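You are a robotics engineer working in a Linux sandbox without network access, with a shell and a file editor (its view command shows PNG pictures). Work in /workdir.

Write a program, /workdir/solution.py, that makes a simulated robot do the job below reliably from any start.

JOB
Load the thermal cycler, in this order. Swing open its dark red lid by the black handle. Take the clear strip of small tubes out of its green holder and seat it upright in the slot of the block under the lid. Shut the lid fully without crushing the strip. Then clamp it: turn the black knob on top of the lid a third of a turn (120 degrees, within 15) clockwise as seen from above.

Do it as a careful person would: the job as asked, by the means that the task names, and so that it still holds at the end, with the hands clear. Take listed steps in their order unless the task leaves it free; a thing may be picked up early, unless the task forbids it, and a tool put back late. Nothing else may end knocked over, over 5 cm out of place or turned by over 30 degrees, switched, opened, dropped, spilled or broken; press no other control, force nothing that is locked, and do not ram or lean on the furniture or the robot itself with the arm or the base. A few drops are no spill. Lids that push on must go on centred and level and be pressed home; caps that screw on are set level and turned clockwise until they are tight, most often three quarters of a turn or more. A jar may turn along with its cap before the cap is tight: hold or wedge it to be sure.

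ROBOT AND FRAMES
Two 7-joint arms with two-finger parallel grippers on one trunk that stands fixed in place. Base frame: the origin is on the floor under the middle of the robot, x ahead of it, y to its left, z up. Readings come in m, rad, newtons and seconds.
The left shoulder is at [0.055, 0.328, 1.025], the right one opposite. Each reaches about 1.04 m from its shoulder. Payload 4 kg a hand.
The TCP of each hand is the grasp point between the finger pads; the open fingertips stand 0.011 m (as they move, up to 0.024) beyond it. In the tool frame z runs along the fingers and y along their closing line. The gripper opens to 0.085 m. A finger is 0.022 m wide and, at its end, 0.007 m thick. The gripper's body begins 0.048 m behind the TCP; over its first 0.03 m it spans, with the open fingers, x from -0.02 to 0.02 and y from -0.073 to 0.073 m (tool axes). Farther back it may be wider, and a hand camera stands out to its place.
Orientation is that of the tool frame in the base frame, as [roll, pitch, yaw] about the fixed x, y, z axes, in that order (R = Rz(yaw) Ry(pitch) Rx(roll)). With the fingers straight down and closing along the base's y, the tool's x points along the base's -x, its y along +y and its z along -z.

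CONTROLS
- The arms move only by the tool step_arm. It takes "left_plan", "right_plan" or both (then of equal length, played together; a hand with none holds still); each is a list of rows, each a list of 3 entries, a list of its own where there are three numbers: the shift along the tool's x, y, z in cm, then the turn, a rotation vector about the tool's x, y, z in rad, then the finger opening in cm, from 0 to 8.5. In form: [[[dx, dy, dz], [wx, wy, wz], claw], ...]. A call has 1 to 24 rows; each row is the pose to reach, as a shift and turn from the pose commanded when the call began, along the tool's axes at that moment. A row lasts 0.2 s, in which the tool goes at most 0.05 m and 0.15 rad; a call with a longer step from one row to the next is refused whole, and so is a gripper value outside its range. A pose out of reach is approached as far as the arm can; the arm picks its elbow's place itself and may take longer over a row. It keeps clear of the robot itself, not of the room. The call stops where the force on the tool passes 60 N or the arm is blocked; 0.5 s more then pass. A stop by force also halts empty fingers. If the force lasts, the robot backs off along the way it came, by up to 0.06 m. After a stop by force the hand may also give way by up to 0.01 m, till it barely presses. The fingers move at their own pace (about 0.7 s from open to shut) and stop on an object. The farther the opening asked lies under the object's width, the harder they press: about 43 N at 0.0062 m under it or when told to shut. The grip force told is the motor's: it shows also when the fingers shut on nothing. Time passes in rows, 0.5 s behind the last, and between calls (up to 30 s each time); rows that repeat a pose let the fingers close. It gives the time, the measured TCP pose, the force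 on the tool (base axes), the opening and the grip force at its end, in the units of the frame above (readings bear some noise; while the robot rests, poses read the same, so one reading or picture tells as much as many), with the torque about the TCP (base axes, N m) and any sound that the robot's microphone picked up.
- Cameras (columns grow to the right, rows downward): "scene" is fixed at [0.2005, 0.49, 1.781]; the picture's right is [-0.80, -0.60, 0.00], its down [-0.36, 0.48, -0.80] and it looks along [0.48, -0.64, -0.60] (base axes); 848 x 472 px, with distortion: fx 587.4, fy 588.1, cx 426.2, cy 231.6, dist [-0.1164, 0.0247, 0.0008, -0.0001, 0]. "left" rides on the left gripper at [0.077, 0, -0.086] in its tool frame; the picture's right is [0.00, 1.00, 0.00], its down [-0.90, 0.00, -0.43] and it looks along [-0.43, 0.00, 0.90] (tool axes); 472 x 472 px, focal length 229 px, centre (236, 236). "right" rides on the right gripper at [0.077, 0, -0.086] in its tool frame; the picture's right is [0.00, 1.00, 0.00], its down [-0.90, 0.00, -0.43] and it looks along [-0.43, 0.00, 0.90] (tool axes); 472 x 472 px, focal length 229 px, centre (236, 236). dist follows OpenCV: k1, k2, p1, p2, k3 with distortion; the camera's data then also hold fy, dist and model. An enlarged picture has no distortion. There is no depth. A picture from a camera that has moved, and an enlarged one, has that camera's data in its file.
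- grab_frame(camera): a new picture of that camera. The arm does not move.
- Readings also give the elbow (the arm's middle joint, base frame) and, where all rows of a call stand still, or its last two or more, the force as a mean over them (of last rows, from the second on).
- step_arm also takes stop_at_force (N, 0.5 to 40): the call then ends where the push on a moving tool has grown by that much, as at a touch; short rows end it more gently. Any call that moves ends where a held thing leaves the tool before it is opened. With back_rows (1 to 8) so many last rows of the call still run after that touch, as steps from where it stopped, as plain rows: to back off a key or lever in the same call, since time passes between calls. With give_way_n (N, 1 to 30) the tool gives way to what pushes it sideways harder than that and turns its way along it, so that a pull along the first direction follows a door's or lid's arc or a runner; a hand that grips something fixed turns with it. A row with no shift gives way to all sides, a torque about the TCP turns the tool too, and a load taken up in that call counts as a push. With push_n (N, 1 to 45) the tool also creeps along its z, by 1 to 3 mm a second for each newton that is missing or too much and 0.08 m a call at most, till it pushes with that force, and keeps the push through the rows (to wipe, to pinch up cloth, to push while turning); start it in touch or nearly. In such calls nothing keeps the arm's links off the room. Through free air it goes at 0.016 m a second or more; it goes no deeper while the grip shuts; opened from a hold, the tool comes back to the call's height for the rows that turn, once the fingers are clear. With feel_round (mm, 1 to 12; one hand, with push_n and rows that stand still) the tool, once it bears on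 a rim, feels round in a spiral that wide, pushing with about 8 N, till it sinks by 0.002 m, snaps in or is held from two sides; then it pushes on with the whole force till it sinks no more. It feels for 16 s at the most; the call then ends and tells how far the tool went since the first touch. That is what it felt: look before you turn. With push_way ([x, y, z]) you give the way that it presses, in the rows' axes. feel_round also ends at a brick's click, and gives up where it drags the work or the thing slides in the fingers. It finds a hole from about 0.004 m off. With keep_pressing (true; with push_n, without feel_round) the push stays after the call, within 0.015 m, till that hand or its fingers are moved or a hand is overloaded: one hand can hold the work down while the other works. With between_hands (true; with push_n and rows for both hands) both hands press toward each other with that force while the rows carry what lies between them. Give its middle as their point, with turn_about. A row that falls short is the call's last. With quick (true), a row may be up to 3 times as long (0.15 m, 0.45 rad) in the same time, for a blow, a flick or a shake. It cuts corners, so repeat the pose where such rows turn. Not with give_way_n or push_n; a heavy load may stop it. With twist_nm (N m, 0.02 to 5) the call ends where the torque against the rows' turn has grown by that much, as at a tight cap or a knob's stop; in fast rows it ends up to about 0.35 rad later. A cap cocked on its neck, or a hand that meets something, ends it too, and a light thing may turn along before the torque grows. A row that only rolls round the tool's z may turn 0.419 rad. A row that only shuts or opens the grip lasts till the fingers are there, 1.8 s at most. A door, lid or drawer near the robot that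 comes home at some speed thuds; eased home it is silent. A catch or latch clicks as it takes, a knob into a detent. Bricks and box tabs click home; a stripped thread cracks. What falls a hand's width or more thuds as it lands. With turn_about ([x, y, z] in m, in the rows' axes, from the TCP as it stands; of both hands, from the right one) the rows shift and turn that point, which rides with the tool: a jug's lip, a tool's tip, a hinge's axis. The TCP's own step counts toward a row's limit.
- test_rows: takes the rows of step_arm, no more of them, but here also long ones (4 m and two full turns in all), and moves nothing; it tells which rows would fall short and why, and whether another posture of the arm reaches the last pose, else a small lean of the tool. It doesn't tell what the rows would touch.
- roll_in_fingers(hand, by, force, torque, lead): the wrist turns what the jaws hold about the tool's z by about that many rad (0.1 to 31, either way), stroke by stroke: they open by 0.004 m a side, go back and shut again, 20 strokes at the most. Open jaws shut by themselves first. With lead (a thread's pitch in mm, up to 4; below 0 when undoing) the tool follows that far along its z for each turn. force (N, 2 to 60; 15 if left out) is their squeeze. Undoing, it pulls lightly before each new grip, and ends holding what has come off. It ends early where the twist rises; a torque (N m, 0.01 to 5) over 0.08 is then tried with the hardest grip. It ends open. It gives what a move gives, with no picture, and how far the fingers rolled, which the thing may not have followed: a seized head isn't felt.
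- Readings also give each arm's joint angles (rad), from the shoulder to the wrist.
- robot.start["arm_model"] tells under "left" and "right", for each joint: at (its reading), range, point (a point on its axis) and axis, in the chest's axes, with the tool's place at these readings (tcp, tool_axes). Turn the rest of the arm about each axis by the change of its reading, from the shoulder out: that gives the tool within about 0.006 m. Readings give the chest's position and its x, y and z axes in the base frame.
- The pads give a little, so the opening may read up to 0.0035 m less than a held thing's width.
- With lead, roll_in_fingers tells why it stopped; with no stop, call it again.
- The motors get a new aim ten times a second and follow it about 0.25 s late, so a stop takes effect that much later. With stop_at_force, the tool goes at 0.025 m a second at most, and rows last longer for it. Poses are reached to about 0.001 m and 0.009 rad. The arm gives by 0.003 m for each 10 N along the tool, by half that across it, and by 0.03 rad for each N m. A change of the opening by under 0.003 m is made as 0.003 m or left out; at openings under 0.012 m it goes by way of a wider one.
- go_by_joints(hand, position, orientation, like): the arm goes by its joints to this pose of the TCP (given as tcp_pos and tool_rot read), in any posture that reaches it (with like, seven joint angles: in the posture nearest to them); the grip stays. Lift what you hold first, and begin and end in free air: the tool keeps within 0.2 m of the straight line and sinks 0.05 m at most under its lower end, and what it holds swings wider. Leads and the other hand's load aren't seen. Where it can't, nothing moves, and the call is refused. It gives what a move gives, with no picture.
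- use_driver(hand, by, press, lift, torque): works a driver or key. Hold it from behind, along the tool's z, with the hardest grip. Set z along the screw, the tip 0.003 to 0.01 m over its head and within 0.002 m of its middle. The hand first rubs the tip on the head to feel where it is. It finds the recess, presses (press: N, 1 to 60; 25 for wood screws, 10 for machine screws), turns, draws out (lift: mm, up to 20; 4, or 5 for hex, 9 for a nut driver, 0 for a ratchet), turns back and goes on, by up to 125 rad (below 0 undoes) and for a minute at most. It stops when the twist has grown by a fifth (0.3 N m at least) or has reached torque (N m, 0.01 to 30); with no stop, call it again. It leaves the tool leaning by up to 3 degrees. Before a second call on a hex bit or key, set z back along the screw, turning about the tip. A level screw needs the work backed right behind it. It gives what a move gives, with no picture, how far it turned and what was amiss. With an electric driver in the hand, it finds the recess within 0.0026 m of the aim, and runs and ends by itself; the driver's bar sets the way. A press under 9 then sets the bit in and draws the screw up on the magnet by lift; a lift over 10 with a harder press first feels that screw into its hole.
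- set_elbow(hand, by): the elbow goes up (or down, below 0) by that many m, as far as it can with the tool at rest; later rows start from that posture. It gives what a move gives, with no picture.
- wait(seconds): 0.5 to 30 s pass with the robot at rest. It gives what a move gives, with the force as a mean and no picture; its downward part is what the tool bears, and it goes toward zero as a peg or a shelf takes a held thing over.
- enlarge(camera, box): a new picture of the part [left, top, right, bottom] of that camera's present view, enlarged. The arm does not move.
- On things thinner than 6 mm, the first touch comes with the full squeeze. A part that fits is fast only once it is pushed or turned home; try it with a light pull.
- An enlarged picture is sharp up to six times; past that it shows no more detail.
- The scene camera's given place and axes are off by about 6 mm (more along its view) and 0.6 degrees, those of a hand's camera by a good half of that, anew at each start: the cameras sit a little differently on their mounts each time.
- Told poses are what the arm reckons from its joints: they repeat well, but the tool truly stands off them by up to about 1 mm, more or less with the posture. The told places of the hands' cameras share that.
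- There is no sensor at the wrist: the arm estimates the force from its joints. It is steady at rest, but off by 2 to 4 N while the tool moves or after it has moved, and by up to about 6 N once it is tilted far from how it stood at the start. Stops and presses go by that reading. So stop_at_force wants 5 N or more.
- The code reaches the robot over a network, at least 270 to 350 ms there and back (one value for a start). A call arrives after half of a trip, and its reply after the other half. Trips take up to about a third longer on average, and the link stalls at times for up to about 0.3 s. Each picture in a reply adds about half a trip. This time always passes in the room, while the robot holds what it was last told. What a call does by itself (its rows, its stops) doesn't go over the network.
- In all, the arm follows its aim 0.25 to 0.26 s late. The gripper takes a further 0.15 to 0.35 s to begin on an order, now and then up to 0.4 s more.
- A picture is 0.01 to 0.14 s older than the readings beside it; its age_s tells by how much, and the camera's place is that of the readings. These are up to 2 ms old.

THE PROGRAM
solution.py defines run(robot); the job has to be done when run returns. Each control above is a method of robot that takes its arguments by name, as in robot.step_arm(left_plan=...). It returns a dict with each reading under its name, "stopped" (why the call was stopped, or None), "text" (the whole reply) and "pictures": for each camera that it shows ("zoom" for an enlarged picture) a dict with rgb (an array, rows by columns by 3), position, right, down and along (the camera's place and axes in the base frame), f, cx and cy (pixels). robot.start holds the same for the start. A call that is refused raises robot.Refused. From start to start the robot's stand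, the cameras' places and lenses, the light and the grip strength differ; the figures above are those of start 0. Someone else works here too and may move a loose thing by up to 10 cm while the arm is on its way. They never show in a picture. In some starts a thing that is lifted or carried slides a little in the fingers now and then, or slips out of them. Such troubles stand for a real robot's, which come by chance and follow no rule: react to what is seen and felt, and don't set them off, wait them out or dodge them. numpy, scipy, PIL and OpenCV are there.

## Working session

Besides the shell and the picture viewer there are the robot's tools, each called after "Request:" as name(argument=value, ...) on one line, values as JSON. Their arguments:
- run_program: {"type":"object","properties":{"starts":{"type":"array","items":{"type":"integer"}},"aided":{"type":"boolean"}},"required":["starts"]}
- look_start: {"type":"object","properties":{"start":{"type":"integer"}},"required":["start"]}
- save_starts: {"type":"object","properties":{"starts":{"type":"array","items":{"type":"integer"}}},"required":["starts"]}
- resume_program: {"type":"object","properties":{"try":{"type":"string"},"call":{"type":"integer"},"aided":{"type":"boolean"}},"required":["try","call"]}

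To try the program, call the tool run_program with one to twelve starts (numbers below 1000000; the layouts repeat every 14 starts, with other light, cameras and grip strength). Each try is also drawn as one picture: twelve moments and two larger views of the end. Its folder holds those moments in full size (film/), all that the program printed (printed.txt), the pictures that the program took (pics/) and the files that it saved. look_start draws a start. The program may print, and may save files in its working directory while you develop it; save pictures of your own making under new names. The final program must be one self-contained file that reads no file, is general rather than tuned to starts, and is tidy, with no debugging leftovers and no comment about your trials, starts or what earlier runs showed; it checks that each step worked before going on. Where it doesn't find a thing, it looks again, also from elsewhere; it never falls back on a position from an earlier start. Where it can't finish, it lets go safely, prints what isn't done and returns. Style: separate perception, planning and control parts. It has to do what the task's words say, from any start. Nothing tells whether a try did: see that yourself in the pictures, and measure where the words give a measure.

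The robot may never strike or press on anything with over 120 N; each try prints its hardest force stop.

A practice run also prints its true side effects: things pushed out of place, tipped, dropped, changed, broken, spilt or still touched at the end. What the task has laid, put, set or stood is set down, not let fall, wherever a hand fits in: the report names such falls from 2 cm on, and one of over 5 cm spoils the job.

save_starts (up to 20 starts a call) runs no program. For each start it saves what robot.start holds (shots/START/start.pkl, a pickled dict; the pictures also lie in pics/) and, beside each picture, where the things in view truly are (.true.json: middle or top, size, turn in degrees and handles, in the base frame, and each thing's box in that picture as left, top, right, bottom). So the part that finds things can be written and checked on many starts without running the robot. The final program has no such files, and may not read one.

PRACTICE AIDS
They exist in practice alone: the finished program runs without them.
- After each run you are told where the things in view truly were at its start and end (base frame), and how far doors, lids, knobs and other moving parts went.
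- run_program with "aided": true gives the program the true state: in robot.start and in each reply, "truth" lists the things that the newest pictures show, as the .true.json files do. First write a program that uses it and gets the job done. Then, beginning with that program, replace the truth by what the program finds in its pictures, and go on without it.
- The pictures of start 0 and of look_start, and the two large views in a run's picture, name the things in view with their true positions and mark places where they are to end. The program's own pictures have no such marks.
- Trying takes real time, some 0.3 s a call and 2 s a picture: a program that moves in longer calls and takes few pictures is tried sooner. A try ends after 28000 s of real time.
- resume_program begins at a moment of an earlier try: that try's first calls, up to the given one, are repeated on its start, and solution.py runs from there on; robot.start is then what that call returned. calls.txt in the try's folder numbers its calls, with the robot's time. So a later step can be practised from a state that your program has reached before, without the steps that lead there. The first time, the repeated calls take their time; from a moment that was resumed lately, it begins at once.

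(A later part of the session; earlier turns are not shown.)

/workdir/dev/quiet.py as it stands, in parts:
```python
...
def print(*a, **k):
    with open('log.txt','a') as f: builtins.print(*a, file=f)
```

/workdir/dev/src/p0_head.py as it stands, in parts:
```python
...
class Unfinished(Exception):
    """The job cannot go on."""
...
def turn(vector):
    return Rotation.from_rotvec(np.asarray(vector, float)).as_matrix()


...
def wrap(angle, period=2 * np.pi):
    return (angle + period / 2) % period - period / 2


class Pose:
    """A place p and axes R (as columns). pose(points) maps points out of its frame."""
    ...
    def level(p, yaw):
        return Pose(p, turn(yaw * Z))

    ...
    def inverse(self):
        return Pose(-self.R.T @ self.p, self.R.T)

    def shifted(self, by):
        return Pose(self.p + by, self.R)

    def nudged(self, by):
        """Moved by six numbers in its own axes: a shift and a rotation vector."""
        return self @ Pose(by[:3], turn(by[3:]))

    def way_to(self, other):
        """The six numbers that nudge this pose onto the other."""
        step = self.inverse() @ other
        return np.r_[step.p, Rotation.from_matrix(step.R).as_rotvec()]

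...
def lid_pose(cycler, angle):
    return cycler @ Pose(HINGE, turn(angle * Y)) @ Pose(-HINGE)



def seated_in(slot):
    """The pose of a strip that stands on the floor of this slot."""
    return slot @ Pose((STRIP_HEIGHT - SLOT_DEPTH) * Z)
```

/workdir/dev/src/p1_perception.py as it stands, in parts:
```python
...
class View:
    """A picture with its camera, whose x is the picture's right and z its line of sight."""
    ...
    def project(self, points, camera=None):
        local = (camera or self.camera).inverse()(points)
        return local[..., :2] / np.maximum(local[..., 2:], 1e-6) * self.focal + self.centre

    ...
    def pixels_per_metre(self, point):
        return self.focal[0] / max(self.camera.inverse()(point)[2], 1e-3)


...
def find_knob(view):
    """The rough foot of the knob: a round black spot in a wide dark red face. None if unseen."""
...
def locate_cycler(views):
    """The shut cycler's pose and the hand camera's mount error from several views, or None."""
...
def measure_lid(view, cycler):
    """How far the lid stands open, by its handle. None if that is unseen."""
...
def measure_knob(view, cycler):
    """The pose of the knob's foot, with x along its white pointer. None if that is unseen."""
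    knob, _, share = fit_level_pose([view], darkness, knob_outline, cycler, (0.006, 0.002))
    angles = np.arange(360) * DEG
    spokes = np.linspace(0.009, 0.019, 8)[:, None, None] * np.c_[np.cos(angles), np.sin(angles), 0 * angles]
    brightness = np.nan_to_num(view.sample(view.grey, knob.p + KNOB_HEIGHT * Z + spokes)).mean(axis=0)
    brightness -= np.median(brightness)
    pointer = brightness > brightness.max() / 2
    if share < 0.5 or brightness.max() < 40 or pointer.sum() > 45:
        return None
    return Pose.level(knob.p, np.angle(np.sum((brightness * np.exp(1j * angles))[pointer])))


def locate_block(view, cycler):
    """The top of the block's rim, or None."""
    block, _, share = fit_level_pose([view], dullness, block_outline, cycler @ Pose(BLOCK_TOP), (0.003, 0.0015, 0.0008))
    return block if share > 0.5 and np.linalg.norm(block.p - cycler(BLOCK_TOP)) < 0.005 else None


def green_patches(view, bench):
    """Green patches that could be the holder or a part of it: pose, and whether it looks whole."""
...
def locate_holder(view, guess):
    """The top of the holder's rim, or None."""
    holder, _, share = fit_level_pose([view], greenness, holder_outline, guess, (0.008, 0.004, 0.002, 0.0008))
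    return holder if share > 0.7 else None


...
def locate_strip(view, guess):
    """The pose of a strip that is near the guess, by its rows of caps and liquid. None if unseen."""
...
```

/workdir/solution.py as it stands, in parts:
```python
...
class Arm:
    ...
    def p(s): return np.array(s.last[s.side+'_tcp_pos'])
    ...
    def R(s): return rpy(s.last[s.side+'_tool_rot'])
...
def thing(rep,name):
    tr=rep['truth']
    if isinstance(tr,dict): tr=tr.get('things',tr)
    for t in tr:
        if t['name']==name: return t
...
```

View /workdir/my/a.png

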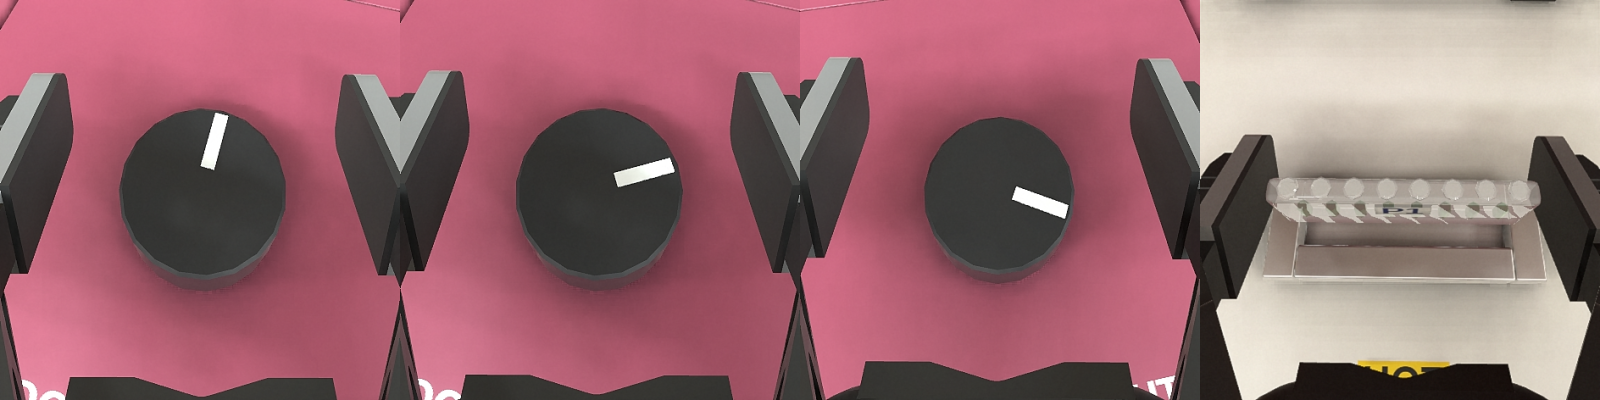

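```bash
cd /workdir/dev; sed -i 's/if share < 0.5 or brightness.max/if share < 0.35 or brightness.max/' src/p1_perception.py
grep -h -E "kgrip|kturn" ../runs/005_start{0,4,7}/log.txt 2>/dev/null | cut -c1-20,60-190 | head -14; ls ../runs/005_start0; grep -h -E "^(at|grip|opened|nearly|shut|down|in) " ../runs/005_start0/{log,printed}.txt 2>/dev/null | cut -c1-190
cat > src/p2_planning.py <<'EOF'

# ------------------------------------------------------------------------------ planning

LID_OPEN, KNOB_TURN = 76 * DEG, 120 * DEG
GRIP_PITCH = 30 * DEG
RIGHT_PARKING = np.array([0.30, -0.55, 1.18])
LEFT_ELBOW_OUT = [-1.87, -0.31, -2.18, 1.4, 0.06, 0.83, -0.45]
LEFT_SHOULDER = np.array([0.055, 0.328, 1.025])


def tool_axes(pitch, heading=0.0, roll=0.0):
    """Fingers pointing down by pitch. With no roll they close sideways and the camera is on top."""
    return turn(heading * Z) @ turn((np.pi / 2 + pitch) * Y) @ turn((np.pi + roll) * Z)


def backed(tool, distance):
    return tool @ Pose(-distance * Z)


def between(start, end, stride):
    """Poses on the straight way from start to end, at most stride and 0.12 rad apart."""
    way = start.way_to(end)
    count = max(1, int(np.ceil(max(np.linalg.norm(way[:3]) / stride, np.linalg.norm(way[3:]) / 0.12))))
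    return [start.nudged(way * k / count) for k in range(1, count + 1)]


def turned_away(thing):
    """A thing that looks the same from both sides, with its x pointing away from the shoulder."""
    return thing if thing.R[:2, 0] @ (thing.p - LEFT_SHOULDER)[:2] > 0 else thing @ Pose.level([0, 0, 0], np.pi)


def surveys():
    """High poses from which the hand camera covers the bench."""
    return [Pose([0.55, y, 1.30], tool_axes(35 * DEG, heading * DEG))
            for y, heading in ((0.15, 0), (0.0, -25), (-0.15, -35), (0.35, 15))]


def lid_views(knob, mount):
    """Poses round the shut lid that differ enough to tell how the camera sits on the hand."""
    poses = []
    for pitch, heading, roll, distance in ((35, 15, 0, 0.26), (35, -35, 0, 0.26), (45, -10, -75, 0.28), (40, 0, 90, 0.28)):
        axes = tool_axes(pitch * DEG, heading * DEG, roll * DEG)
        poses.append(Pose(knob - 0.04 * X - axes @ mount(distance * Z), axes))
    return poses


def looking_at(point, heading, back, up):
    return Pose.level(point, heading) @ Pose([-back, 0, up], tool_axes(GRIP_PITCH))


def handle_grip(cycler, angle):
    """One finger over the handle and one under it. The bar rolls between them as the lid swings."""
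    axes = cycler.R @ tool_axes(15 * DEG - 0.2 * angle, 0, np.pi / 2)
    return backed(Pose(lid_pose(cycler, angle)(HANDLE), axes), 0.006)


def lid_swing(cycler, start, end):
    count = int(np.clip(abs(end - start) / (0.5 * DEG), 1, 24))
    return [handle_grip(cycler, angle) for angle in np.linspace(start, end, count + 1)[1:]]


def strip_grip(strip):
    """The fingers on the ends of an upright strip, their tips just clear of the rim round it."""
    return strip @ Pose([-0.001, 0, 0.0005], tool_axes(GRIP_PITCH))


def carry_route(cycler, tool, held):
    """Low over the bench, up beside the cycler, well away from the bench's edge and the controls."""
    x, y, z = cycler.inverse()((tool @ held).p)
    lane = np.copysign(0.22, y)
    places = [[x, lane, z]] if abs(y) < abs(lane) else []
    places.append([-0.10, lane, 0.01])
    return [cycler @ Pose(place) @ held.inverse() for place in places]


def knob_grip(knob, heading):
    return Pose.level(knob, heading) @ Pose([-0.006, 0, 0.0255], tool_axes(28 * DEG))

EOF
cat > src/p3_control.py <<'EOF'

# ------------------------------------------------------------------------------- control

OPEN = 0.085


class Hand:
    """One arm with its gripper and camera."""

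    def __init__(self, robot, side):
        self.robot, self.side, self.reply = robot, side, robot.start
        self.claw = OPEN
        self.lens = View(robot.start["pictures"][side])
        self.mount = self.pose.inverse() @ self.lens.told
        self.mount_error = np.zeros(6)

    def reading(self, name):
        return self.reply[f"{self.side}_{name}"]

    @property
    def pose(self):
        return Pose(self.reading("tcp_pos"), Rotation.from_euler("xyz", self.reading("tool_rot")).as_matrix())

    def is_at(self, pose):
        way = self.pose.way_to(pose)
        return np.linalg.norm(way[:3]) < 0.012 and np.linalg.norm(way[3:]) < 0.08

    def holds(self, width):
        return self.reading("gripper_force") > 5 and abs(self.reading("gripper_width") - width) < 0.004

    def step(self, ways, **stops):
        plan = [[(100 * way[:3]).tolist(), way[3:].tolist(), 100 * self.claw] for way in ways]
        self.reply = self.robot.step_arm(**{f"{self.side}_plan": plan}, **stops)

    def follow(self, poses, stride=0.04, **stops):
        """Move through the poses. False if the arm was stopped or fell short."""
        rows = [row for start, end in zip([self.pose] + poses, poses) for row in between(start, end, stride)]
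        for first in range(0, len(rows), 24):
            part = rows[first:first + 24]
            self.step([self.pose.way_to(row) for row in part], **stops)
            if self.reply["stopped"] or not self.is_at(part[-1]):
                return False
        return True

    def go(self, *poses, claw=None, stride=0.04):
        """Move through free air, with the fingers going to a new opening on the way."""
        self.claw = self.claw if claw is None else claw
        if not self.follow(list(poses), stride):
            raise Unfinished(self.reply["stopped"] or "the arm could not reach a pose")

    def feel_to(self, pose, force, stride=0.01):
        """Move gently. False if something was touched first."""
        return self.follow([pose], stride, stop_at_force=force)

    def swing_to(self, pose, posture):
        self.reply = self.robot.go_by_joints(hand=self.side, position=pose.p.tolist(), like=list(posture),
                                             orientation=Rotation.from_matrix(pose.R).as_euler("xyz").tolist())
        if self.reply["stopped"]:
            raise Unfinished(self.reply["stopped"])

    def set_claw(self, opening):
        self.claw = opening
        self.step([np.zeros(6)])

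    def look(self, point=None, radius=None):
        """The camera's whole view, or the part of it round a point, enlarged."""
        if point is None:
            return View(self.robot.grab_frame(camera=self.side)["pictures"][self.side], self.mount_error)
        self.lens.camera = (self.pose @ self.mount).nudged(self.mount_error)
        size = min(self.lens.grey.shape)
        half = int(np.clip(radius * self.lens.pixels_per_metre(point), size / 12, size / 2))
        u, v = np.clip(self.lens.project(point), half, size - half).astype(int).tolist()
        reply = self.robot.enlarge(camera=self.side, box=[u - half, v - half, u + half, v + half])
        return View(reply["pictures"]["zoom"], self.mount_error)

EOF
cat > src/p4_job.py <<'EOF'

# ----------------------------------------------------------------------------------- job

class Job:
    """The steps of the job. Each looks, acts and checks its result, or raises Unfinished."""

    def __init__(self, robot):
        self.robot = robot
        self.hand = Hand(robot, "left")
        self.cycler = self.block = self.holder = None
        self.held = None

    @property
    def bench(self):
        return self.cycler.p[2] + BENCH_LEVEL

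    def scene(self):
        return View(self.robot.grab_frame(camera="scene")["pictures"]["scene"])

    def rise(self):
        """Straight up, to where the hand is clear of all but the open lid."""
        lack = self.cycler.p[2] + 0.02 - self.hand.pose.p[2]
        if lack > 0.01:
            self.hand.go(self.hand.pose.shifted(lack * Z))

    def find_cycler(self):
        hand, right = self.hand, Hand(self.robot, "right")
        right.go(Pose(RIGHT_PARKING, right.pose.R))
        hand.swing_to(surveys()[0], LEFT_ELBOW_OUT)
        for survey in surveys() * 2:
            if not hand.is_at(survey):
                hand.go(survey)
            knob = find_knob(hand.look())
            if knob is None:
                continue
            views = []
            for pose in lid_views(knob, hand.mount):
                hand.go(pose)
                views.append(hand.look(knob - 0.04 * X, 0.135))
            found = locate_cycler(views)
            if found:
                self.cycler, hand.mount_error = found
                return
        raise Unfinished("the cycler was not found")

    # The lid

    def see_lid(self, expected):
        for angle in (expected, LID_OPEN / 2, LID_OPEN, 0):
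            self.hand.go(backed(handle_grip(self.cycler, angle), 0.10), claw=0.028)
            measured = measure_lid(self.hand.look(lid_pose(self.cycler, angle)(HANDLE), 0.09), self.cycler)
            if measured is not None:
                return measured
        raise Unfinished("the lid's handle was not found")

    def swing_lid(self, start, end):
        """Take the handle, swing the lid, let go and tell how far it then stands open."""
        hand, cycler = self.hand, self.cycler
        grip = handle_grip(cycler, start)
        hand.go(backed(grip, 0.04))
        hand.feel_to(grip, 10)
        hand.set_claw(0.004)
        if hand.holds(2 * HANDLE_RADIUS):
            near = max(end, min(start, 4 * DEG))
            if hand.follow(lid_swing(cycler, start, near)) and end < near:
                hand.follow(lid_swing(cycler, near, end), stop_at_force=15)
        hand.set_claw(0.028)
        hand.go(backed(hand.pose, 0.04), stride=0.02)
        return self.see_lid(max(end, 0))

    def open_lid(self):
        angle = self.see_lid(0)
        for _ in range(3):
            angle = self.swing_lid(angle, LID_OPEN)
            if angle > LID_OPEN - 6 * DEG:
                return
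        raise Unfinished("the lid does not stay open")

    def shut_lid(self):
        angle = self.see_lid(LID_OPEN)
        for _ in range(3):
            angle = self.swing_lid(angle, -1.5 * DEG)
            if angle < 0.8 * DEG:
                return
        raise Unfinished("the lid does not shut under a gentle push")

    # The strip

    def find_block(self):
        slot = self.cycler(BLOCK_TOP)
        for heading, back, up in ((0, 0.08, 0.10), (-20, 0.06, 0.07), (20, 0.10, 0.12)):
            self.hand.go(looking_at(slot, self.cycler.yaw + heading * DEG, back, up), claw=OPEN)
            block = locate_block(self.hand.look(slot, 0.075), self.cycler)
            if block:
                return block
        raise Unfinished("the block was not found")

    def see_holder_near(self, point):
        """The holder's pose if it is whole in view from over this point, else None."""
        self.rise()
        self.hand.go(looking_at(np.r_[point[:2], self.bench], 0, 0.05, 0.20), claw=OPEN)
        for guess, whole in green_patches(self.hand.look(), self.bench):
            holder = whole and locate_holder(self.hand.look(guess.p, 0.085), guess)
            if holder:
                return turned_away(holder)
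        return None

    def find_holder(self):
        def views():
            yield self.hand.look()
            yield self.scene()
            for survey in surveys():
                self.rise()
                self.hand.go(survey)
                yield self.hand.look()

        for view in views():
            for patch, _ in green_patches(view, self.bench)[:2]:
                holder = self.see_holder_near(patch.p)
                if holder:
                    return holder
        raise Unfinished("the green holder was not found")

    def strip_in_holder(self):
        """Go close over the holder, which may have been moved meanwhile. The strip's pose, or None."""
        for _ in range(5):
            self.holder = self.holder or self.find_holder()
            self.hand.go(strip_grip(seated_in(self.holder)).shifted(0.045 * Z), claw=OPEN)
            view = self.hand.look(self.holder.p, 0.075)
            expected, self.holder = self.holder, locate_holder(view, self.holder)
            if self.holder is None:
                self.holder = self.see_holder_near(expected.p)
            elif np.linalg.norm(self.holder.p - expected.p) < 0.004:
                return locate_strip(view, seated_in(self.holder))
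        raise Unfinished("the green holder does not stay in one place")

    def see_held(self):
        """Whether the strip is in the fingers. If so, note how it sits there now."""
        hand = self.hand
        if hand.holds(STRIP_LENGTH):
            expected = hand.pose @ self.held
            strip = locate_strip(hand.look(expected.p, 0.06), expected)
            if strip:
                slide = expected.way_to(strip)
                if abs(slide[4]) < 7 * DEG:
                    slide[3:] /= 2  # Glints on the clear strip blur small turns.
                self.held = self.held.nudged(slide)
            return True
        self.held = None
        return False

    def pick_up(self, strip):
        """Take an upright strip by its ends and lift it clear of its slot."""
        hand, grip = self.hand, strip_grip(strip)
        hand.go(grip.shifted(0.03 * Z), claw=OPEN)
        seen = hand.feel_to(grip, 6) and locate_strip(hand.look(strip.p, 0.06), strip)
        if seen and np.linalg.norm(seen.p - strip.p) < 0.003:
            hand.set_claw(STRIP_LENGTH - 0.004)
            self.held = hand.pose.inverse() @ strip
        hand.follow([hand.pose.shifted(0.03 * Z)], stride=0.01)
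        return self.held is not None and self.see_held()

    def carry(self, poses):
        self.hand.follow(poses, stride=0.03)
        if not self.see_held():
            return False
        if not self.hand.is_at(poses[-1]):
            raise Unfinished(self.hand.reply["stopped"] or "the arm could not carry the strip on")
        return True

    def stand_in(self, slot):
        """Lower the held strip to the floor of a slot and let go. False if it is lost on the way."""
        hand, goal = self.hand, seated_in(slot)

        def holding_at(aside, height):
            return goal @ Pose([aside, 0, height]) @ self.held.inverse()

        for aside in (0, 0.002, -0.002, 0.004, -0.004):
            if not self.carry([holding_at(aside, 0.02)]):
                return False
            hand.follow([holding_at(aside, 0.015)])
            hand.feel_to(holding_at(aside, -0.003), 6, stride=0.002)
            if goal.inverse()((hand.pose @ self.held).p)[2] < 0.004:
                hand.set_claw(OPEN)
                self.held = None
                hand.go(hand.pose.shifted(0.04 * Z), stride=0.01)
                return True
        raise Unfinished("the strip does not go into the slot")

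    def strip_on_block(self):
        """The pose of a strip that stands in the block's slot or on its rim, or None."""
        for back, up in ((0.0, 0.06), (0.03, 0.08)):
            self.hand.go(looking_at(self.block.p, self.block.yaw, back, up), claw=OPEN)
            view = self.hand.look(self.block.p, 0.07)
            for height in (0, SLOT_DEPTH):
                strip = locate_strip(view, seated_in(self.block).shifted(height * Z))
                if strip:
                    return strip
        return None

    def is_seated(self, strip):
        off = np.abs(seated_in(self.block).way_to(strip))
        return np.all(off < [0.006, 0.004, 0.005, 3 * DEG, 10 * DEG, 6 * DEG])

    def load_strip(self):
        self.block = self.find_block()
        self.hand.go(self.hand.pose.shifted(-0.12 * self.cycler.R[:, 0]))
        for _ in range(4):
            strip = self.strip_in_holder()
            if strip is None:
                raise Unfinished("the strip is not in its holder")
            if not self.pick_up(strip):
                continue
            over_slot = seated_in(self.block).shifted(0.03 * Z)
            if (self.carry(carry_route(self.cycler, self.hand.pose, self.held))
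                    and self.carry([over_slot @ self.held.inverse()]) and self.stand_in(self.block)):
                strip = self.strip_on_block()
                if strip and self.is_seated(strip):
                    return
            self.rise()
            self.hand.look()
            self.scene()
            raise Unfinished("the strip is lost")
        raise Unfinished("the strip could not be seated")

    # The knob

    def see_knob(self):
        for heading, back, up in ((0, 0.03, 0.075), (-25, 0.06, 0.09), (15, 0.08, 0.12)):
            self.hand.go(looking_at(self.cycler.p, self.cycler.yaw + heading * DEG, back, up), claw=0.065)
            knob = measure_knob(self.hand.look(self.cycler.p, 0.06), self.cycler)
            if knob:
                return knob
        raise Unfinished("the knob's pointer was not found")

    def clamp_lid(self):
        hand = self.hand
        hand.go(hand.pose.shifted(0.08 * Z))
        first = knob = self.see_knob()
        for stroke in range(6):
            rest = wrap(KNOB_TURN - (first.yaw - knob.yaw))
            if abs(rest) < 5 * DEG or stroke == 5:
                break
            start = self.cycler.yaw + 15 * DEG
            headings = np.linspace(start, start - np.clip(rest - 1.5 * DEG, -15 * DEG, 62 * DEG), 15)
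            grips = [knob_grip(self.cycler.p, heading) for heading in headings]
            hand.go(grips[0].shifted(0.03 * Z))
            hand.feel_to(grips[0], 8)
            hand.set_claw(2 * KNOB_RADIUS - 0.009)
            if hand.holds(2 * KNOB_RADIUS):
                hand.follow(grips[1:])
            hand.set_claw(0.065)
            hand.go(hand.pose.shifted(0.035 * Z), stride=0.02)
            knob = self.see_knob()
        if abs(rest) > 12 * DEG:
            raise Unfinished(f"the knob is {rest / DEG:.0f} degrees short of its third of a turn")

    def withdraw(self):
        self.hand.go(self.hand.pose.shifted(0.03 * Z - 0.15 * X))

    def let_go(self):
        self.hand.set_claw(OPEN)


def run(robot):
    job = Job(robot)
    steps = [("find the cycler", job.find_cycler), ("open the lid", job.open_lid), ("seat the strip", job.load_strip),
             ("shut the lid", job.shut_lid), ("turn the knob", job.clamp_lid), ("clear the hand", job.withdraw)]
    for done, (_, step) in enumerate(steps):
        try:
            step()
        except (Unfinished, robot.Refused) as reason:
            print(f"Stopped: {reason}. Not done: {', '.join(name for name, _ in steps[done:])}.")
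            job.let_go()
            return
    print("The strip is seated, and the lid is shut and clamped.")
EOF
cat > rec.py <<'EOF'


# ---- development recorder (never part of the final file)
import pickle as _pk, sys as _sys, builtins as _bi, traceback as _tb
np.set_printoptions(precision=1, suppress=True, linewidth=200)
def _log(*a):
    with open('log.txt','a') as f: _bi.print(*a, file=f)
def _where():
    f=_sys._getframe(2); names=[]
    while f:
        if isinstance(f.f_locals.get('self'),Job) and not f.f_code.co_name.startswith('<'): names.append(f.f_code.co_name)
        f=f.f_back
    return '/'.join(names[::-1])
class _Rec:
    def __init__(s,robot): s._r=robot; s.start=robot.start; s.Refused=robot.Refused; s.n=0; s.shots=[]; s.last=robot.start
    def __getattr__(s,name):
        def call(**kw):
            s.n+=1; w=_where()
            if '_hook' in globals(): kw=_hook(s,name,w,kw) or kw
            try: rep=getattr(s._r,name)(**kw)
            except s.Refused as e:
                _log(s.n,w,name,'REFUSED',e); raise
            if rep.get('pictures') and name in('grab_frame','enlarge'):
                cam=list(rep['pictures'])[0]
                s.shots.append(dict(tag=f'{s.n} {w}',n=s.n,cam=kw['camera'],pic=rep['pictures'][cam],truth=rep.get('truth'),last={k:v for k,v in s.last.items() if k.startswith(('left','right'))}))
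                _log(s.n,w,name,kw['camera'])
            elif 'left_tcp_pos' in rep:
                s.last=rep; k='right' if ('right_plan' in kw or kw.get('hand')=='right') else 'left'
                ex=[l for l in rep['text'].split('\n') if l.startswith('heard')]
                _log(s.n,w,k[0],'t%.0f'%rep['time_s'],np.array(rep[k+'_tcp_pos'])*1000,'F',np.array(rep[k+'_wrist_force']),'Tz %.2f'%rep[k+'_torque'][2],'w %.1f'%(rep[k+'_gripper_width']*1000),rep[k+'_gripper_force'],(rep['stopped'] or '')[:32],*ex)
            else: _log(s.n,w,name,rep.get('text','')[:200])
            return rep
        return call
def _show(v):
    if isinstance(v,Pose): return f'{v.p*1000} r{Rotation.from_matrix(v.R).as_rotvec()/DEG}'
    if isinstance(v,(tuple,list)): return '('+', '.join(_show(x) for x in v)+')'
    if isinstance(v,np.ndarray): return str(v*1000)
    if isinstance(v,float): return '%.1f deg'%(v/DEG)
    return str(v)
def _spy(name):
    f=globals()[name]
    def g(*a,**k):
        r=f(*a,**k); _log('     =',name,_show(r)); return r
    globals()[name]=g
for _n in ('locate_cycler','measure_lid','measure_knob','locate_block','locate_holder','locate_strip','find_fallen_strip'):
    if _n in globals(): _spy(_n)
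_run=run
def run(robot):
    r=_Rec(robot)
    try: _run(r)
    finally: _pk.dump(r.shots,open('shots.pkl','wb'))
EOF
cat > build.sh <<'EOF'
#!/bin/bash
cd /workdir/dev; cat src/p*.py "$@" > ../solution.py; python -c "import ast;ast.parse(open('/workdir/solution.py').read())"; wc -l ../solution.py
EOF
chmod +x build.sh; ./build.sh rec.py
```

```text
kgrip t 123.9 p [0.80.47 ] F [-3.3, -1.5, -1.2] T [0.15, -0.34, -0.47] w 0.0469 42.4 q [-2.231, -1.326, -1.112, 0.934, -1.433, 1.021, -0.206] stop None
kturn t 126.1 p [0.80.462] F [-0.6, 1.3, -1.9] T [-0.03, -0.26, 0.09] w 0.0464 42.3 q [-2.285, -1.171, -1.388, 1.237, -1.986, 1.042, 0.833] stop None
kturn t 128.3 p [0.8471] F [0.9, 1.2, -0.6] T [0.28, 0.06, 0.48] w 0.0464 41.8 q [-2.632, -1.107, -1.606, 1.002, -2.189, 1.452, 1.262] stop None
kgrip t 140.2 p [0.80.468] F [-3.6, -0.3, -0.7] T [0.11, -0.25, -0.33] w 0.0469 34.8 q [-2.231, -1.333, -1.1, 0.939, -1.445, 1.023, -0.202] stop None
kturn t 142.4 p [0.80.469] F [-1.6, 0.2, -1.4] T [0.19, -0.22, 0.57] w 0.0469 34.3 q [-2.286, -1.178, -1.374, 1.227, -1.977, 1.049, 0.81] stop None
kturn t 144.6 p [0.80.463] F [0.8, -1.1, -0.9] T [0.6, -0.36, 1.17] w 0.0469 34.6 q [-2.625, -1.114, -1.595, 1.018, -2.206, 1.452, 1.267] stop None
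kgrip t 118.1 p [0.80.474] F [-2.9, 0.6, 2.4] T [-0.28, 0.34, 0.3] w 0.0468 51.0 q [-2.379, -1.114, -1.81, 0.642, -0.632, 0.813, -0.527] stop None
kturn t 120.3 p [0.80.463] F [-5.1, 1.3, 2.0] T [0.42, 0.03, 0.18] w 0.0468 50.5 q [-2.651, -0.791, -2.59, 1.028, -0.946, 0.393, 0.648] stop None
kturn t 122.4 p [0.80.472] F [-8.1, 4.6, 0.8] T [0.35, 0.04, 0.0] w 0.0468 50.9 q [-2.906, -0.951, -2.463, 0.716, -1.52, 1.059, 1.244] stop None
kgrip t 133.1 p [0.8.47 ] F [-0.1, 0.8, 2.5] T [-0.07, 0.43, -0.03] w 0.0468 41.7 q [-2.365, -1.241, -1.351, 0.653, -1.155, 0.941, -0.401] stop None
kturn t 135.3 p [0.8.468] F [-3.7, 3.1, 1.1] T [0.18, -0.09, 0.05] w 0.0468 42.1 q [-2.429, -1.025, -1.803, 1.007, -1.662, 0.778, 0.784] stop None
kturn t 137.4 p [0.80.47 ] F [-5.5, 4.2, 0.6] T [0.14, -0.04, -0.09] w 0.0468 41.8 q [-2.817, -1.042, -2.033, 0.705, -1.874, 1.215, 1.21] stop None
kgrip t 129.7 p [0.80.47 ] F [-1.2, 4.0, -2.5] T [-0.48, -0.51, -0.6] w 0.0469 56.6 q [-2.368, -1.133, -1.728, 0.653, -0.735, 0.822, -0.489] stop None
kturn t 131.9 p [0.80.461] F [-3.7, 1.8, 1.4] T [0.18, -0.53, 0.32] w 0.0469 55.9 q [-2.594, -0.815, -2.459, 1.018, -1.059, 0.438, 0.672] stop None
calls.txt
film
film.png
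log.txt
pics
printed.txt
shots.pkl
solution.py
at t 31.5 p [0.7066, 0.0903, 1.0751] z [ 0.966 -0.    -0.257] F [-3.3, -2.4, -0.8] T [0.14, -0.02, 0.16] w 0.0304 0.1 q [-1.833, -0.901, -1.859, 1.855, 0.239, -0.33, 0.482] stop None
grip t 33.3 p [0.7065, 0.0901, 1.0758] z [ 0.967 -0.001 -0.255] F [-2.9, -2.4, -1.2] T [0.16, -0.16, 0.1] w 0.0084 32.4 q [-1.831, -0.899, -1.857, 1.855, 0.239, -0.33, 0.482] stop None
opened t 38.9 p [0.927, 0.0905, 1.2976] z [ 1.    -0.003 -0.003] F [-7.5, -3.7, -7.5] T [0.27, -0.05, -0.05] w 0.0088 25.2 q [-2.471, -0.867, -2.297, 0.869, 0.44, 0.066, 0.534] stop None
down t 63.1 p [0.5578, -0.1498, 0.9453] z [ 0.818 -0.004 -0.575] F [-1.8, -2.1, -1.0] T [0.04, -0.17, -0.04] w 0.0851 0.0 q [-1.478, -1.553, -1.237, 1.464, -1.396, 0.963, -0.227] stop None
grip t 65.2 p [0.5579, -0.1496, 0.9454] z [ 0.818  0.    -0.575] F [-2.5, -1.8, -1.2] T [0.08, -0.28, -0.02] w 0.0759 16.6 q [-1.48, -1.555, -1.234, 1.456, -1.388, 0.969, -0.243] stop None
in t 80.5 p [0.8371, 0.0911, 1.0768] z [ 0.823  0.003 -0.568] F [-1.5, -2.0, 2.6] T [0.04, -0.12, 0.01] w 0.0759 16.6 q [-2.22, -1.194, -1.436, 1.131, -1.56, 0.915, 0.335] stop None
at t 97.3 p [0.9266, 0.0897, 1.3002] z [ 1.    -0.007  0.005] F [-4.8, -2.7, -2.0] T [-0.03, -0.03, 0.1] w 0.0255 0.0 q [-2.389, -1.283, -1.086, 0.869, -1.976, 0.571, 1.838] stop None
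grip t 98.9 p [0.9269, 0.0898, 1.2979] z [ 1.    -0.007 -0.002] F [-6.4, -1.9, -1.2] T [0.38, 0.07, 0.17] w 0.0088 29.0 q [-2.391, -1.283, -1.084, 0.867, -1.972, 0.578, 1.845] stop None
nearly t 104.5 p [0.7075, 0.0896, 1.0962] z [ 0.973  0.01  -0.232] F [-9.0, 1.1, -0.2] T [0.44, -0.37, 0.31] w 0.0088 28.9 q [-1.852, -1.513, -1.112, 1.838, -2.164, 0.874, 2.288] stop None
shut t 107.5 p [0.705, 0.0896, 1.0763] z [ 0.967 -0.002 -0.255] F [-7.9, 1.3, 9.1] T [0.24, 0.15, 0.32] w 0.0088 29.4 q [-1.852, -1.532, -1.129, 1.861, -2.196, 0.902, 2.313] stop None
895 ../solution.py
```

Request:
run_program(starts=[1])

```text
start 1: the program ran to its end; ended at 149 s after 80 calls; force stops 0; side effects: none; picture: runs/007_start1/film.png
truly, at the start (base frame, m): cycler lid middle [0.899, 0.09, 1.078], turned to -0.0 degrees (shut 0.0, open 95.0); reaction tube strip middle [0.61, -0.15, 0.929], turned -90.0 degrees; cycler clamp knob middle [0.9, 0.09, 1.108], turned to 0.0 degrees (shut 0.0, open 120.0); cuvette middle [0.64, 0.332, 0.939], turned -90.0 degrees; cuvette middle [0.64, 0.368, 0.939], turned -90.0 degrees; cuvette middle [0.64, 0.296, 0.939], turned -90.0 degrees; cuvette middle [0.64, 0.404, 0.939], turned -90.0 degrees; cuvette rack middle [0.64, 0.35, 0.921], turned -90.0 degrees; strip holder middle [0.61, -0.15, 0.917], turned -90.0 degrees; cycler cycles dial middle [0.693, 0.17, 0.981], turned to 0.0 degrees (shut 0.0, open 120.0); photometer power switch middle [0.696, 0.53, 0.97], turned to 7.0 degrees (shut -7.0, open 7.0); cycler start button middle [0.702, 0.095, 0.98], slid to -0.0 (shut 0.0, open 0.004); gel tank lid middle [0.795, -0.35, 0.976], turned to -0.0 degrees (shut 0.0, open 105.0)
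truly, at the end (base frame, m): cycler lid middle [0.899, 0.09, 1.078], turned to -0.0 degrees (shut 0.0, open 95.0); reaction tube strip middle [0.889, 0.089, 1.058], turned -90.0 degrees; cycler block top [0.89, 0.09, 1.043], turned -90.0 degrees; cycler clamp knob middle [0.9, 0.09, 1.108], turned to 120.0 degrees (shut 0.0, open 120.0); cycler start button middle [0.702, 0.095, 0.98], slid to -0.0 (shut 0.0, open 0.004); cycler stop button middle [0.702, 0.045, 0.98], slid to -0.0 (shut 0.0, open 0.004); cycler cycles dial middle [0.693, 0.17, 0.981], turned to 0.0 degrees (shut 0.0, open 120.0); cycler power switch middle [0.703, -0.008, 0.983], turned to 7.0 degrees (shut -7.0, open 7.0); thermal cycler middle [0.86, 0.09, 0.982], turned -90.0 degrees; cuvette middle [0.64, 0.296, 0.939], turned -90.0 degrees; cuvette middle [0.64, 0.332, 0.939], turned -90.0 degrees; strip holder middle [0.61, -0.15, 0.917], turned -90.0 degrees; cuvette middle [0.64, 0.368, 0.939], turned -90.0 degrees; cuvette rack middle [0.64, 0.35, 0.921], turned -90.0 degrees; glass beaker middle [0.9, -0.16, 0.965], turned -90.0 degrees
truly, parts that move: cycler lid turns from 0 (shut) to 95 (open) degrees: -0 at the start, -0 to 76.5 on the way, -0 at the end; cycler clamp knob turns from 0 (shut) to 120 (open) degrees: 0 at the start, 0 to 120 on the way, 120 at the end; cycler cycles dial turns from 0 (shut) to 120 (open) degrees: 0 at the start, 0 to 0 on the way, 0 at the end; photometer power switch turns from -7 (shut) to 7 (open) degrees: 7 at the start, 7 to 7 on the way, 7 at the end; cycler start button slides from 0 (shut) to 4 (open) mm: -0 at the start, -0 to -0 on the way, -0 at the end; gel tank lid turns from 0 (shut) to 105 (open) degrees: -0 at the start, -0 to -0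 on the way, -0 at the end; cycler stop button slides from 0 (shut) to 4 (open) mm: -0 at the start, -0 to -0 on the way, -0 at the end; cycler power switch turns from -7 (shut) to 7 (open) degrees: 7 at the start, 7 to 7 on the way, 7 at the end
The strip is seated, and the lid is shut and clamped.
```

```bash
cd /workdir; cut -c1-170 runs/007_start1/log.txt | sed 's/find_cycler/FC/;s/open_lid/OL/;s/load_strip/LS/;s/shut_lid/SL/;s/clamp_lid/CL/'
```

```text
1 FC r t2 [ 300.2 -550.3 1179.6] F [ 1.3  0.8 -0.7] Tz 0.04 w 85.2 0.1 
2 FC l t8 [ 550.1  149.2 1300.1] F [-2.   0.1 -1.5] Tz 0.15 w 85.2 0.0 
3 FC grab_frame left
4 FC l t12 [ 763.    59.6 1203.3] F [-2.2 -0.4 -1.1] Tz 0.18 w 85.2 0.1 
5 FC enlarge left
6 FC l t16 [ 778.6  143.5 1201.7] F [-1.1 -0.8  0.4] Tz 0.24 w 85.2 0.1 
7 FC enlarge left
8 FC l t20 [ 762.   146.2 1216. ] F [ 0.3 -0.7  0.3] Tz 0.28 w 85.2 0.1 
9 FC enlarge left
10 FC l t27 [ 734.3   43.3 1196.2] F [ 0.9  1.3 -1.4] Tz 0.16 w 85.2 0.1 
11 FC enlarge left
     = locate_cycler ([ 899.    89.8 1096.8] r[ 0.  0. -0.], [-1.6 -4.8  0.9 -3.7  2.4 -4.1])
12 OL/see_lid l t30 [ 659.5   90.5 1102.1] F [ 0.  -0.5 -0.2] Tz 0.31 w 27.5 0.2 
13 OL/see_lid enlarge left
     = measure_lid 0.0 deg
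14 OL/swing_lid l t32 [ 718.3   89.4 1087.5] F [-2.8 -0.1 -1.3] Tz 0.21 w 27.5 0.0 
15 OL/swing_lid l t34 [ 755.    89.7 1076.9] F [-2.   0.8 -2.6] Tz 0.09 w 27.5 0.0 
16 OL/swing_lid l t36 [ 755.1   89.8 1076.1] F [-1.   0.  -1.7] Tz 0.26 w 8.8 32.2 
17 OL/swing_lid l t41 [ 976.3   89.9 1298. ] F [-4.5  3.4 -8.7] Tz 0.08 w 8.8 31.6 
18 OL/swing_lid l t44 [ 976.1   90.7 1298.4] F [-0.8  1.6  1.5] Tz 0.04 w 28.1 0.1 
19 OL/swing_lid l t46 [ 936.9   89.3 1299. ] F [-1.6  0.4 -1.2] Tz 0.01 w 28.1 0.1 
20 OL/swing_lid/see_lid l t47 [ 875.7   89.4 1299.3] F [-1.7  1.  -1.3] Tz 0.05 w 28.1 0.1 
21 OL/swing_lid/see_lid enlarge left
     = measure_lid 76.5 deg
22 LS/find_block l t51 [ 808.8   88.4 1152.6] F [-0.6 -0.5  0.4] Tz 0.30 w 85.2 0.2 
23 LS/find_block enlarge left
     = locate_block [ 889.1   90.  1055.3] r[ 0.   0.  -0.1]
24 LS l t54 [ 688.8   88.5 1154.2] F [-0.1 -0.5 -1. ] Tz 0.24 w 85.2 0.1 
25 LS/strip_in_holder/find_holder/views grab_frame left
26 LS/strip_in_holder/find_holder/views/scene grab_frame scene
27 LS/strip_in_holder/find_holder/see_holder_near l t59 [ 567.4 -162.1 1109. ] F [-0.3 -0.6  0.4] Tz 0.19 w 85.2 0.1 
28 LS/strip_in_holder/find_holder/see_holder_near grab_frame left
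29 LS/strip_in_holder/find_holder/see_holder_near enlarge left
     = locate_holder [ 609.4 -149.7  924.5] r[ 0.   0.  -0.1]
30 LS/strip_in_holder l t62 [ 607.9 -150.6  989.8] F [ 0.6  1.  -1.8] Tz 0.04 w 85.2 0.1 
31 LS/strip_in_holder enlarge left
     = locate_holder [ 609.6 -149.4  924.9] r[ 0.   0.  -0.1]
     = locate_strip [ 611.4 -149.4  945.4] r[-0.2  2.1  0.1]
32 LS/pick_up l t64 [ 610.5 -150.1  974.6] F [ 0.   0.5 -0.7] Tz 0.19 w 85.2 0.0 
33 LS/pick_up l t66 [ 610.1 -148.8  946.1] F [-1.7 -0.5  0.9] Tz 0.32 w 85.2 0.0 
34 LS/pick_up enlarge left
     = locate_strip [ 611.4 -149.3  944.4] r[-0.2  1.6  0.1]
35 LS/pick_up l t69 [ 609.9 -148.9  946.2] F [-0.9  1.2 -0.9] Tz 0.09 w 76.0 20.6 
36 LS/pick_up l t70 [ 610.  -149.   976.5] F [-1.   0.6 -1. ] Tz 0.08 w 76.0 19.9 
37 LS/pick_up/see_held enlarge left
     = locate_strip [ 611.5 -149.3  973.3] r[-0.2  3.4 -0.2]
38 LS/carry l t73 [ 798.  -130.2 1109.3] F [-1.  -0.6 -1.3] Tz 0.19 w 76.0 19.9 
39 LS/carry/see_held enlarge left
     = locate_strip [ 799.2 -130.2 1107.1] r[ 0.6 -0.1 -0.2]
40 LS/carry l t77 [ 887.5   90.2 1106. ] F [ 0.5 -0.5 -1.2] Tz 0.28 w 76.0 20.3 
41 LS/carry/see_held enlarge left
     = locate_strip [ 888.6   90.  1103.7] r[-0.5 -0.6 -0. ]
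42 LS/stand_in/carry l t78 [ 887.7   89.6 1096.4] F [-0.6  1.1 -1.4] Tz 0.06 w 76.0 20.2 
43 LS/stand_in/carry/see_held enlarge left
     = locate_strip [ 888.6   89.8 1093.9] r[-0.1 -1.2 -0. ]
44 LS/stand_in l t80 [ 888.8   90.7 1091.8] F [-1.6 -0.8 -0.2] Tz 0.28 w 76.0 20.4 
45 LS/stand_in l t83 [ 888.4   90.3 1074.9] F [-0.5 -1.4  2.5] Tz 0.34 w 76.0 20.1 
46 LS/stand_in l t84 [ 887.8   89.1 1073.5] F [-1.1 -0.3 -2.2] Tz 0.10 w 85.2 0.1 
47 LS/stand_in l t86 [ 887.7   90.4 1113.5] F [-0.3  0.2 -3.6] Tz 0.13 w 85.2 0.0 
48 LS/strip_on_block l t87 [ 889.6   89.4 1115.2] F [-0.5 -0.3 -0.5] Tz 0.15 w 85.2 0.1 
49 LS/strip_on_block enlarge left
     = locate_strip [ 889.1   89.6 1074.3] r[-0.2 -0.2 -0.1]
50 SL/see_lid l t91 [ 876.4   89.9 1298. ] F [-0.3 -1.6 -2. ] Tz 0.44 w 28.1 0.0 
51 SL/see_lid enlarge left
     = measure_lid 76.5 deg
52 SL/swing_lid l t94 [ 939.1   90.  1299.3] F [-2.6  0.4 -2.2] Tz 0.09 w 28.1 0.0 
53 SL/swing_lid l t97 [ 977.3   89.2 1299.5] F [-3.4 -0.9 -1.8] Tz 0.19 w 28.1 0.0 
54 SL/swing_lid l t98 [ 979.1   91.2 1298.3] F [ 0.2  1.4 -1.2] Tz 0.14 w 8.8 30.8 
55 SL/swing_lid l t104 [ 757.2   91.  1097.7] F [-2.8  4.6  2.9] Tz 0.30 w 8.8 31.2 
56 SL/swing_lid l t107 [ 754.4   91.  1076.3] F [-7.7  6.2 10.8] Tz 0.40 w 8.8 30.4 
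57 SL/swing_lid l t109 [ 754.4   91.  1076.4] F [-0.7  0.2  0. ] Tz 0.21 w 28.4 0.0 
58 SL/swing_lid l t111 [ 717.1   86.  1078.4] F [ 0.5  1.2 -2.6] Tz 0.08 w 28.4 0.1 
59 SL/swing_lid/see_lid l t112 [ 658.8   89.8 1102.2] F [-0.1 -1.  -1.9] Tz 0.33 w 28.4 0.2 
60 SL/swing_lid/see_lid enlarge left
     = measure_lid 0.0 deg
61 CL l t115 [ 658.4   90.1 1182.3] F [-0.7  0.1 -2.7] Tz 0.19 w 28.4 0.1 
62 CL/see_knob l t118 [ 869.2   88.6 1171.6] F [-2.3  0.4 -1.3] Tz 0.05 w 65.3 0.1 
63 CL/see_knob enlarge left
     = measure_knob [ 898.9   90.4 1098.8] r[0. 0. 0.]
64 CL l t120 [ 892.8   87.9 1152.3] F [-1.9  0.3 -1.5] Tz 0.05 w 65.3 0.1 
65 CL l t122 [ 892.9   88.2 1122.9] F [-0.8  0.2  0.5] Tz 0.32 w 65.3 0.1 
66 CL l t124 [ 893.2   88.7 1122.9] F [-0.5 -0.4  0.6] Tz 0.58 w 46.7 34.3 
67 CL l t128 [ 895.    95.5 1123.1] F [-0.8  0.6 -1.3] Tz 0.43 w 46.7 42.5 
68 CL l t129 [ 895.    94.  1122.4] F [-0.7 -0.3 -0.9] Tz 0.08 w 65.3 0.1 
69 CL l t130 [ 894.8   94.6 1156.9] F [-0.5  1.4 -2.5] Tz -0.08 w 65.3 0.1 
70 CL/see_knob l t133 [ 869.    90.  1172.6] F [-1.   0.  -1.2] Tz 0.18 w 65.3 0.0 
71 CL/see_knob enlarge left
     = measure_knob [ 899.1   90.5 1098.7] r[  0.    0.  -60.1]
72 CL l t135 [ 893.4   87.8 1151.9] F [-1.   0.6  0.6] Tz 0.00 w 65.3 0.0 
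73 CL l t137 [ 893.2   87.6 1121.9] F [-2.1  0.6  1. ] Tz -0.04 w 65.3 0.1 
74 CL l t138 [ 893.1   88.9 1122.1] F [-2.7  0.7  1. ] Tz -0.09 w 46.7 34.5 
75 CL l t142 [ 895.    95.3 1121.6] F [-2.5  2.7 -0.7] Tz 0.71 w 46.7 34.2 
76 CL l t143 [ 894.2   92.8 1122.8] F [-0.7 -0.3  0.1] Tz 0.19 w 65.3 0.0 
77 CL l t144 [ 894.6   93.6 1156.9] F [ 0.1  1.1 -3. ] Tz 0.03 w 65.3 0.0 
78 CL/see_knob l t147 [ 869.6   89.3 1172.7] F [-0.3  0.3  0.6] Tz 0.27 w 65.3 0.1 
79 CL/see_knob enlarge left
     = measure_knob [ 899.2   90.6 1098.6] r[  -0.    -0.  -118.2]
80 withdraw l t149 [ 719.4   89.1 1201.8] F [-1.4  0.  -0.8] Tz 0.24 w 65.3 0.1 
```

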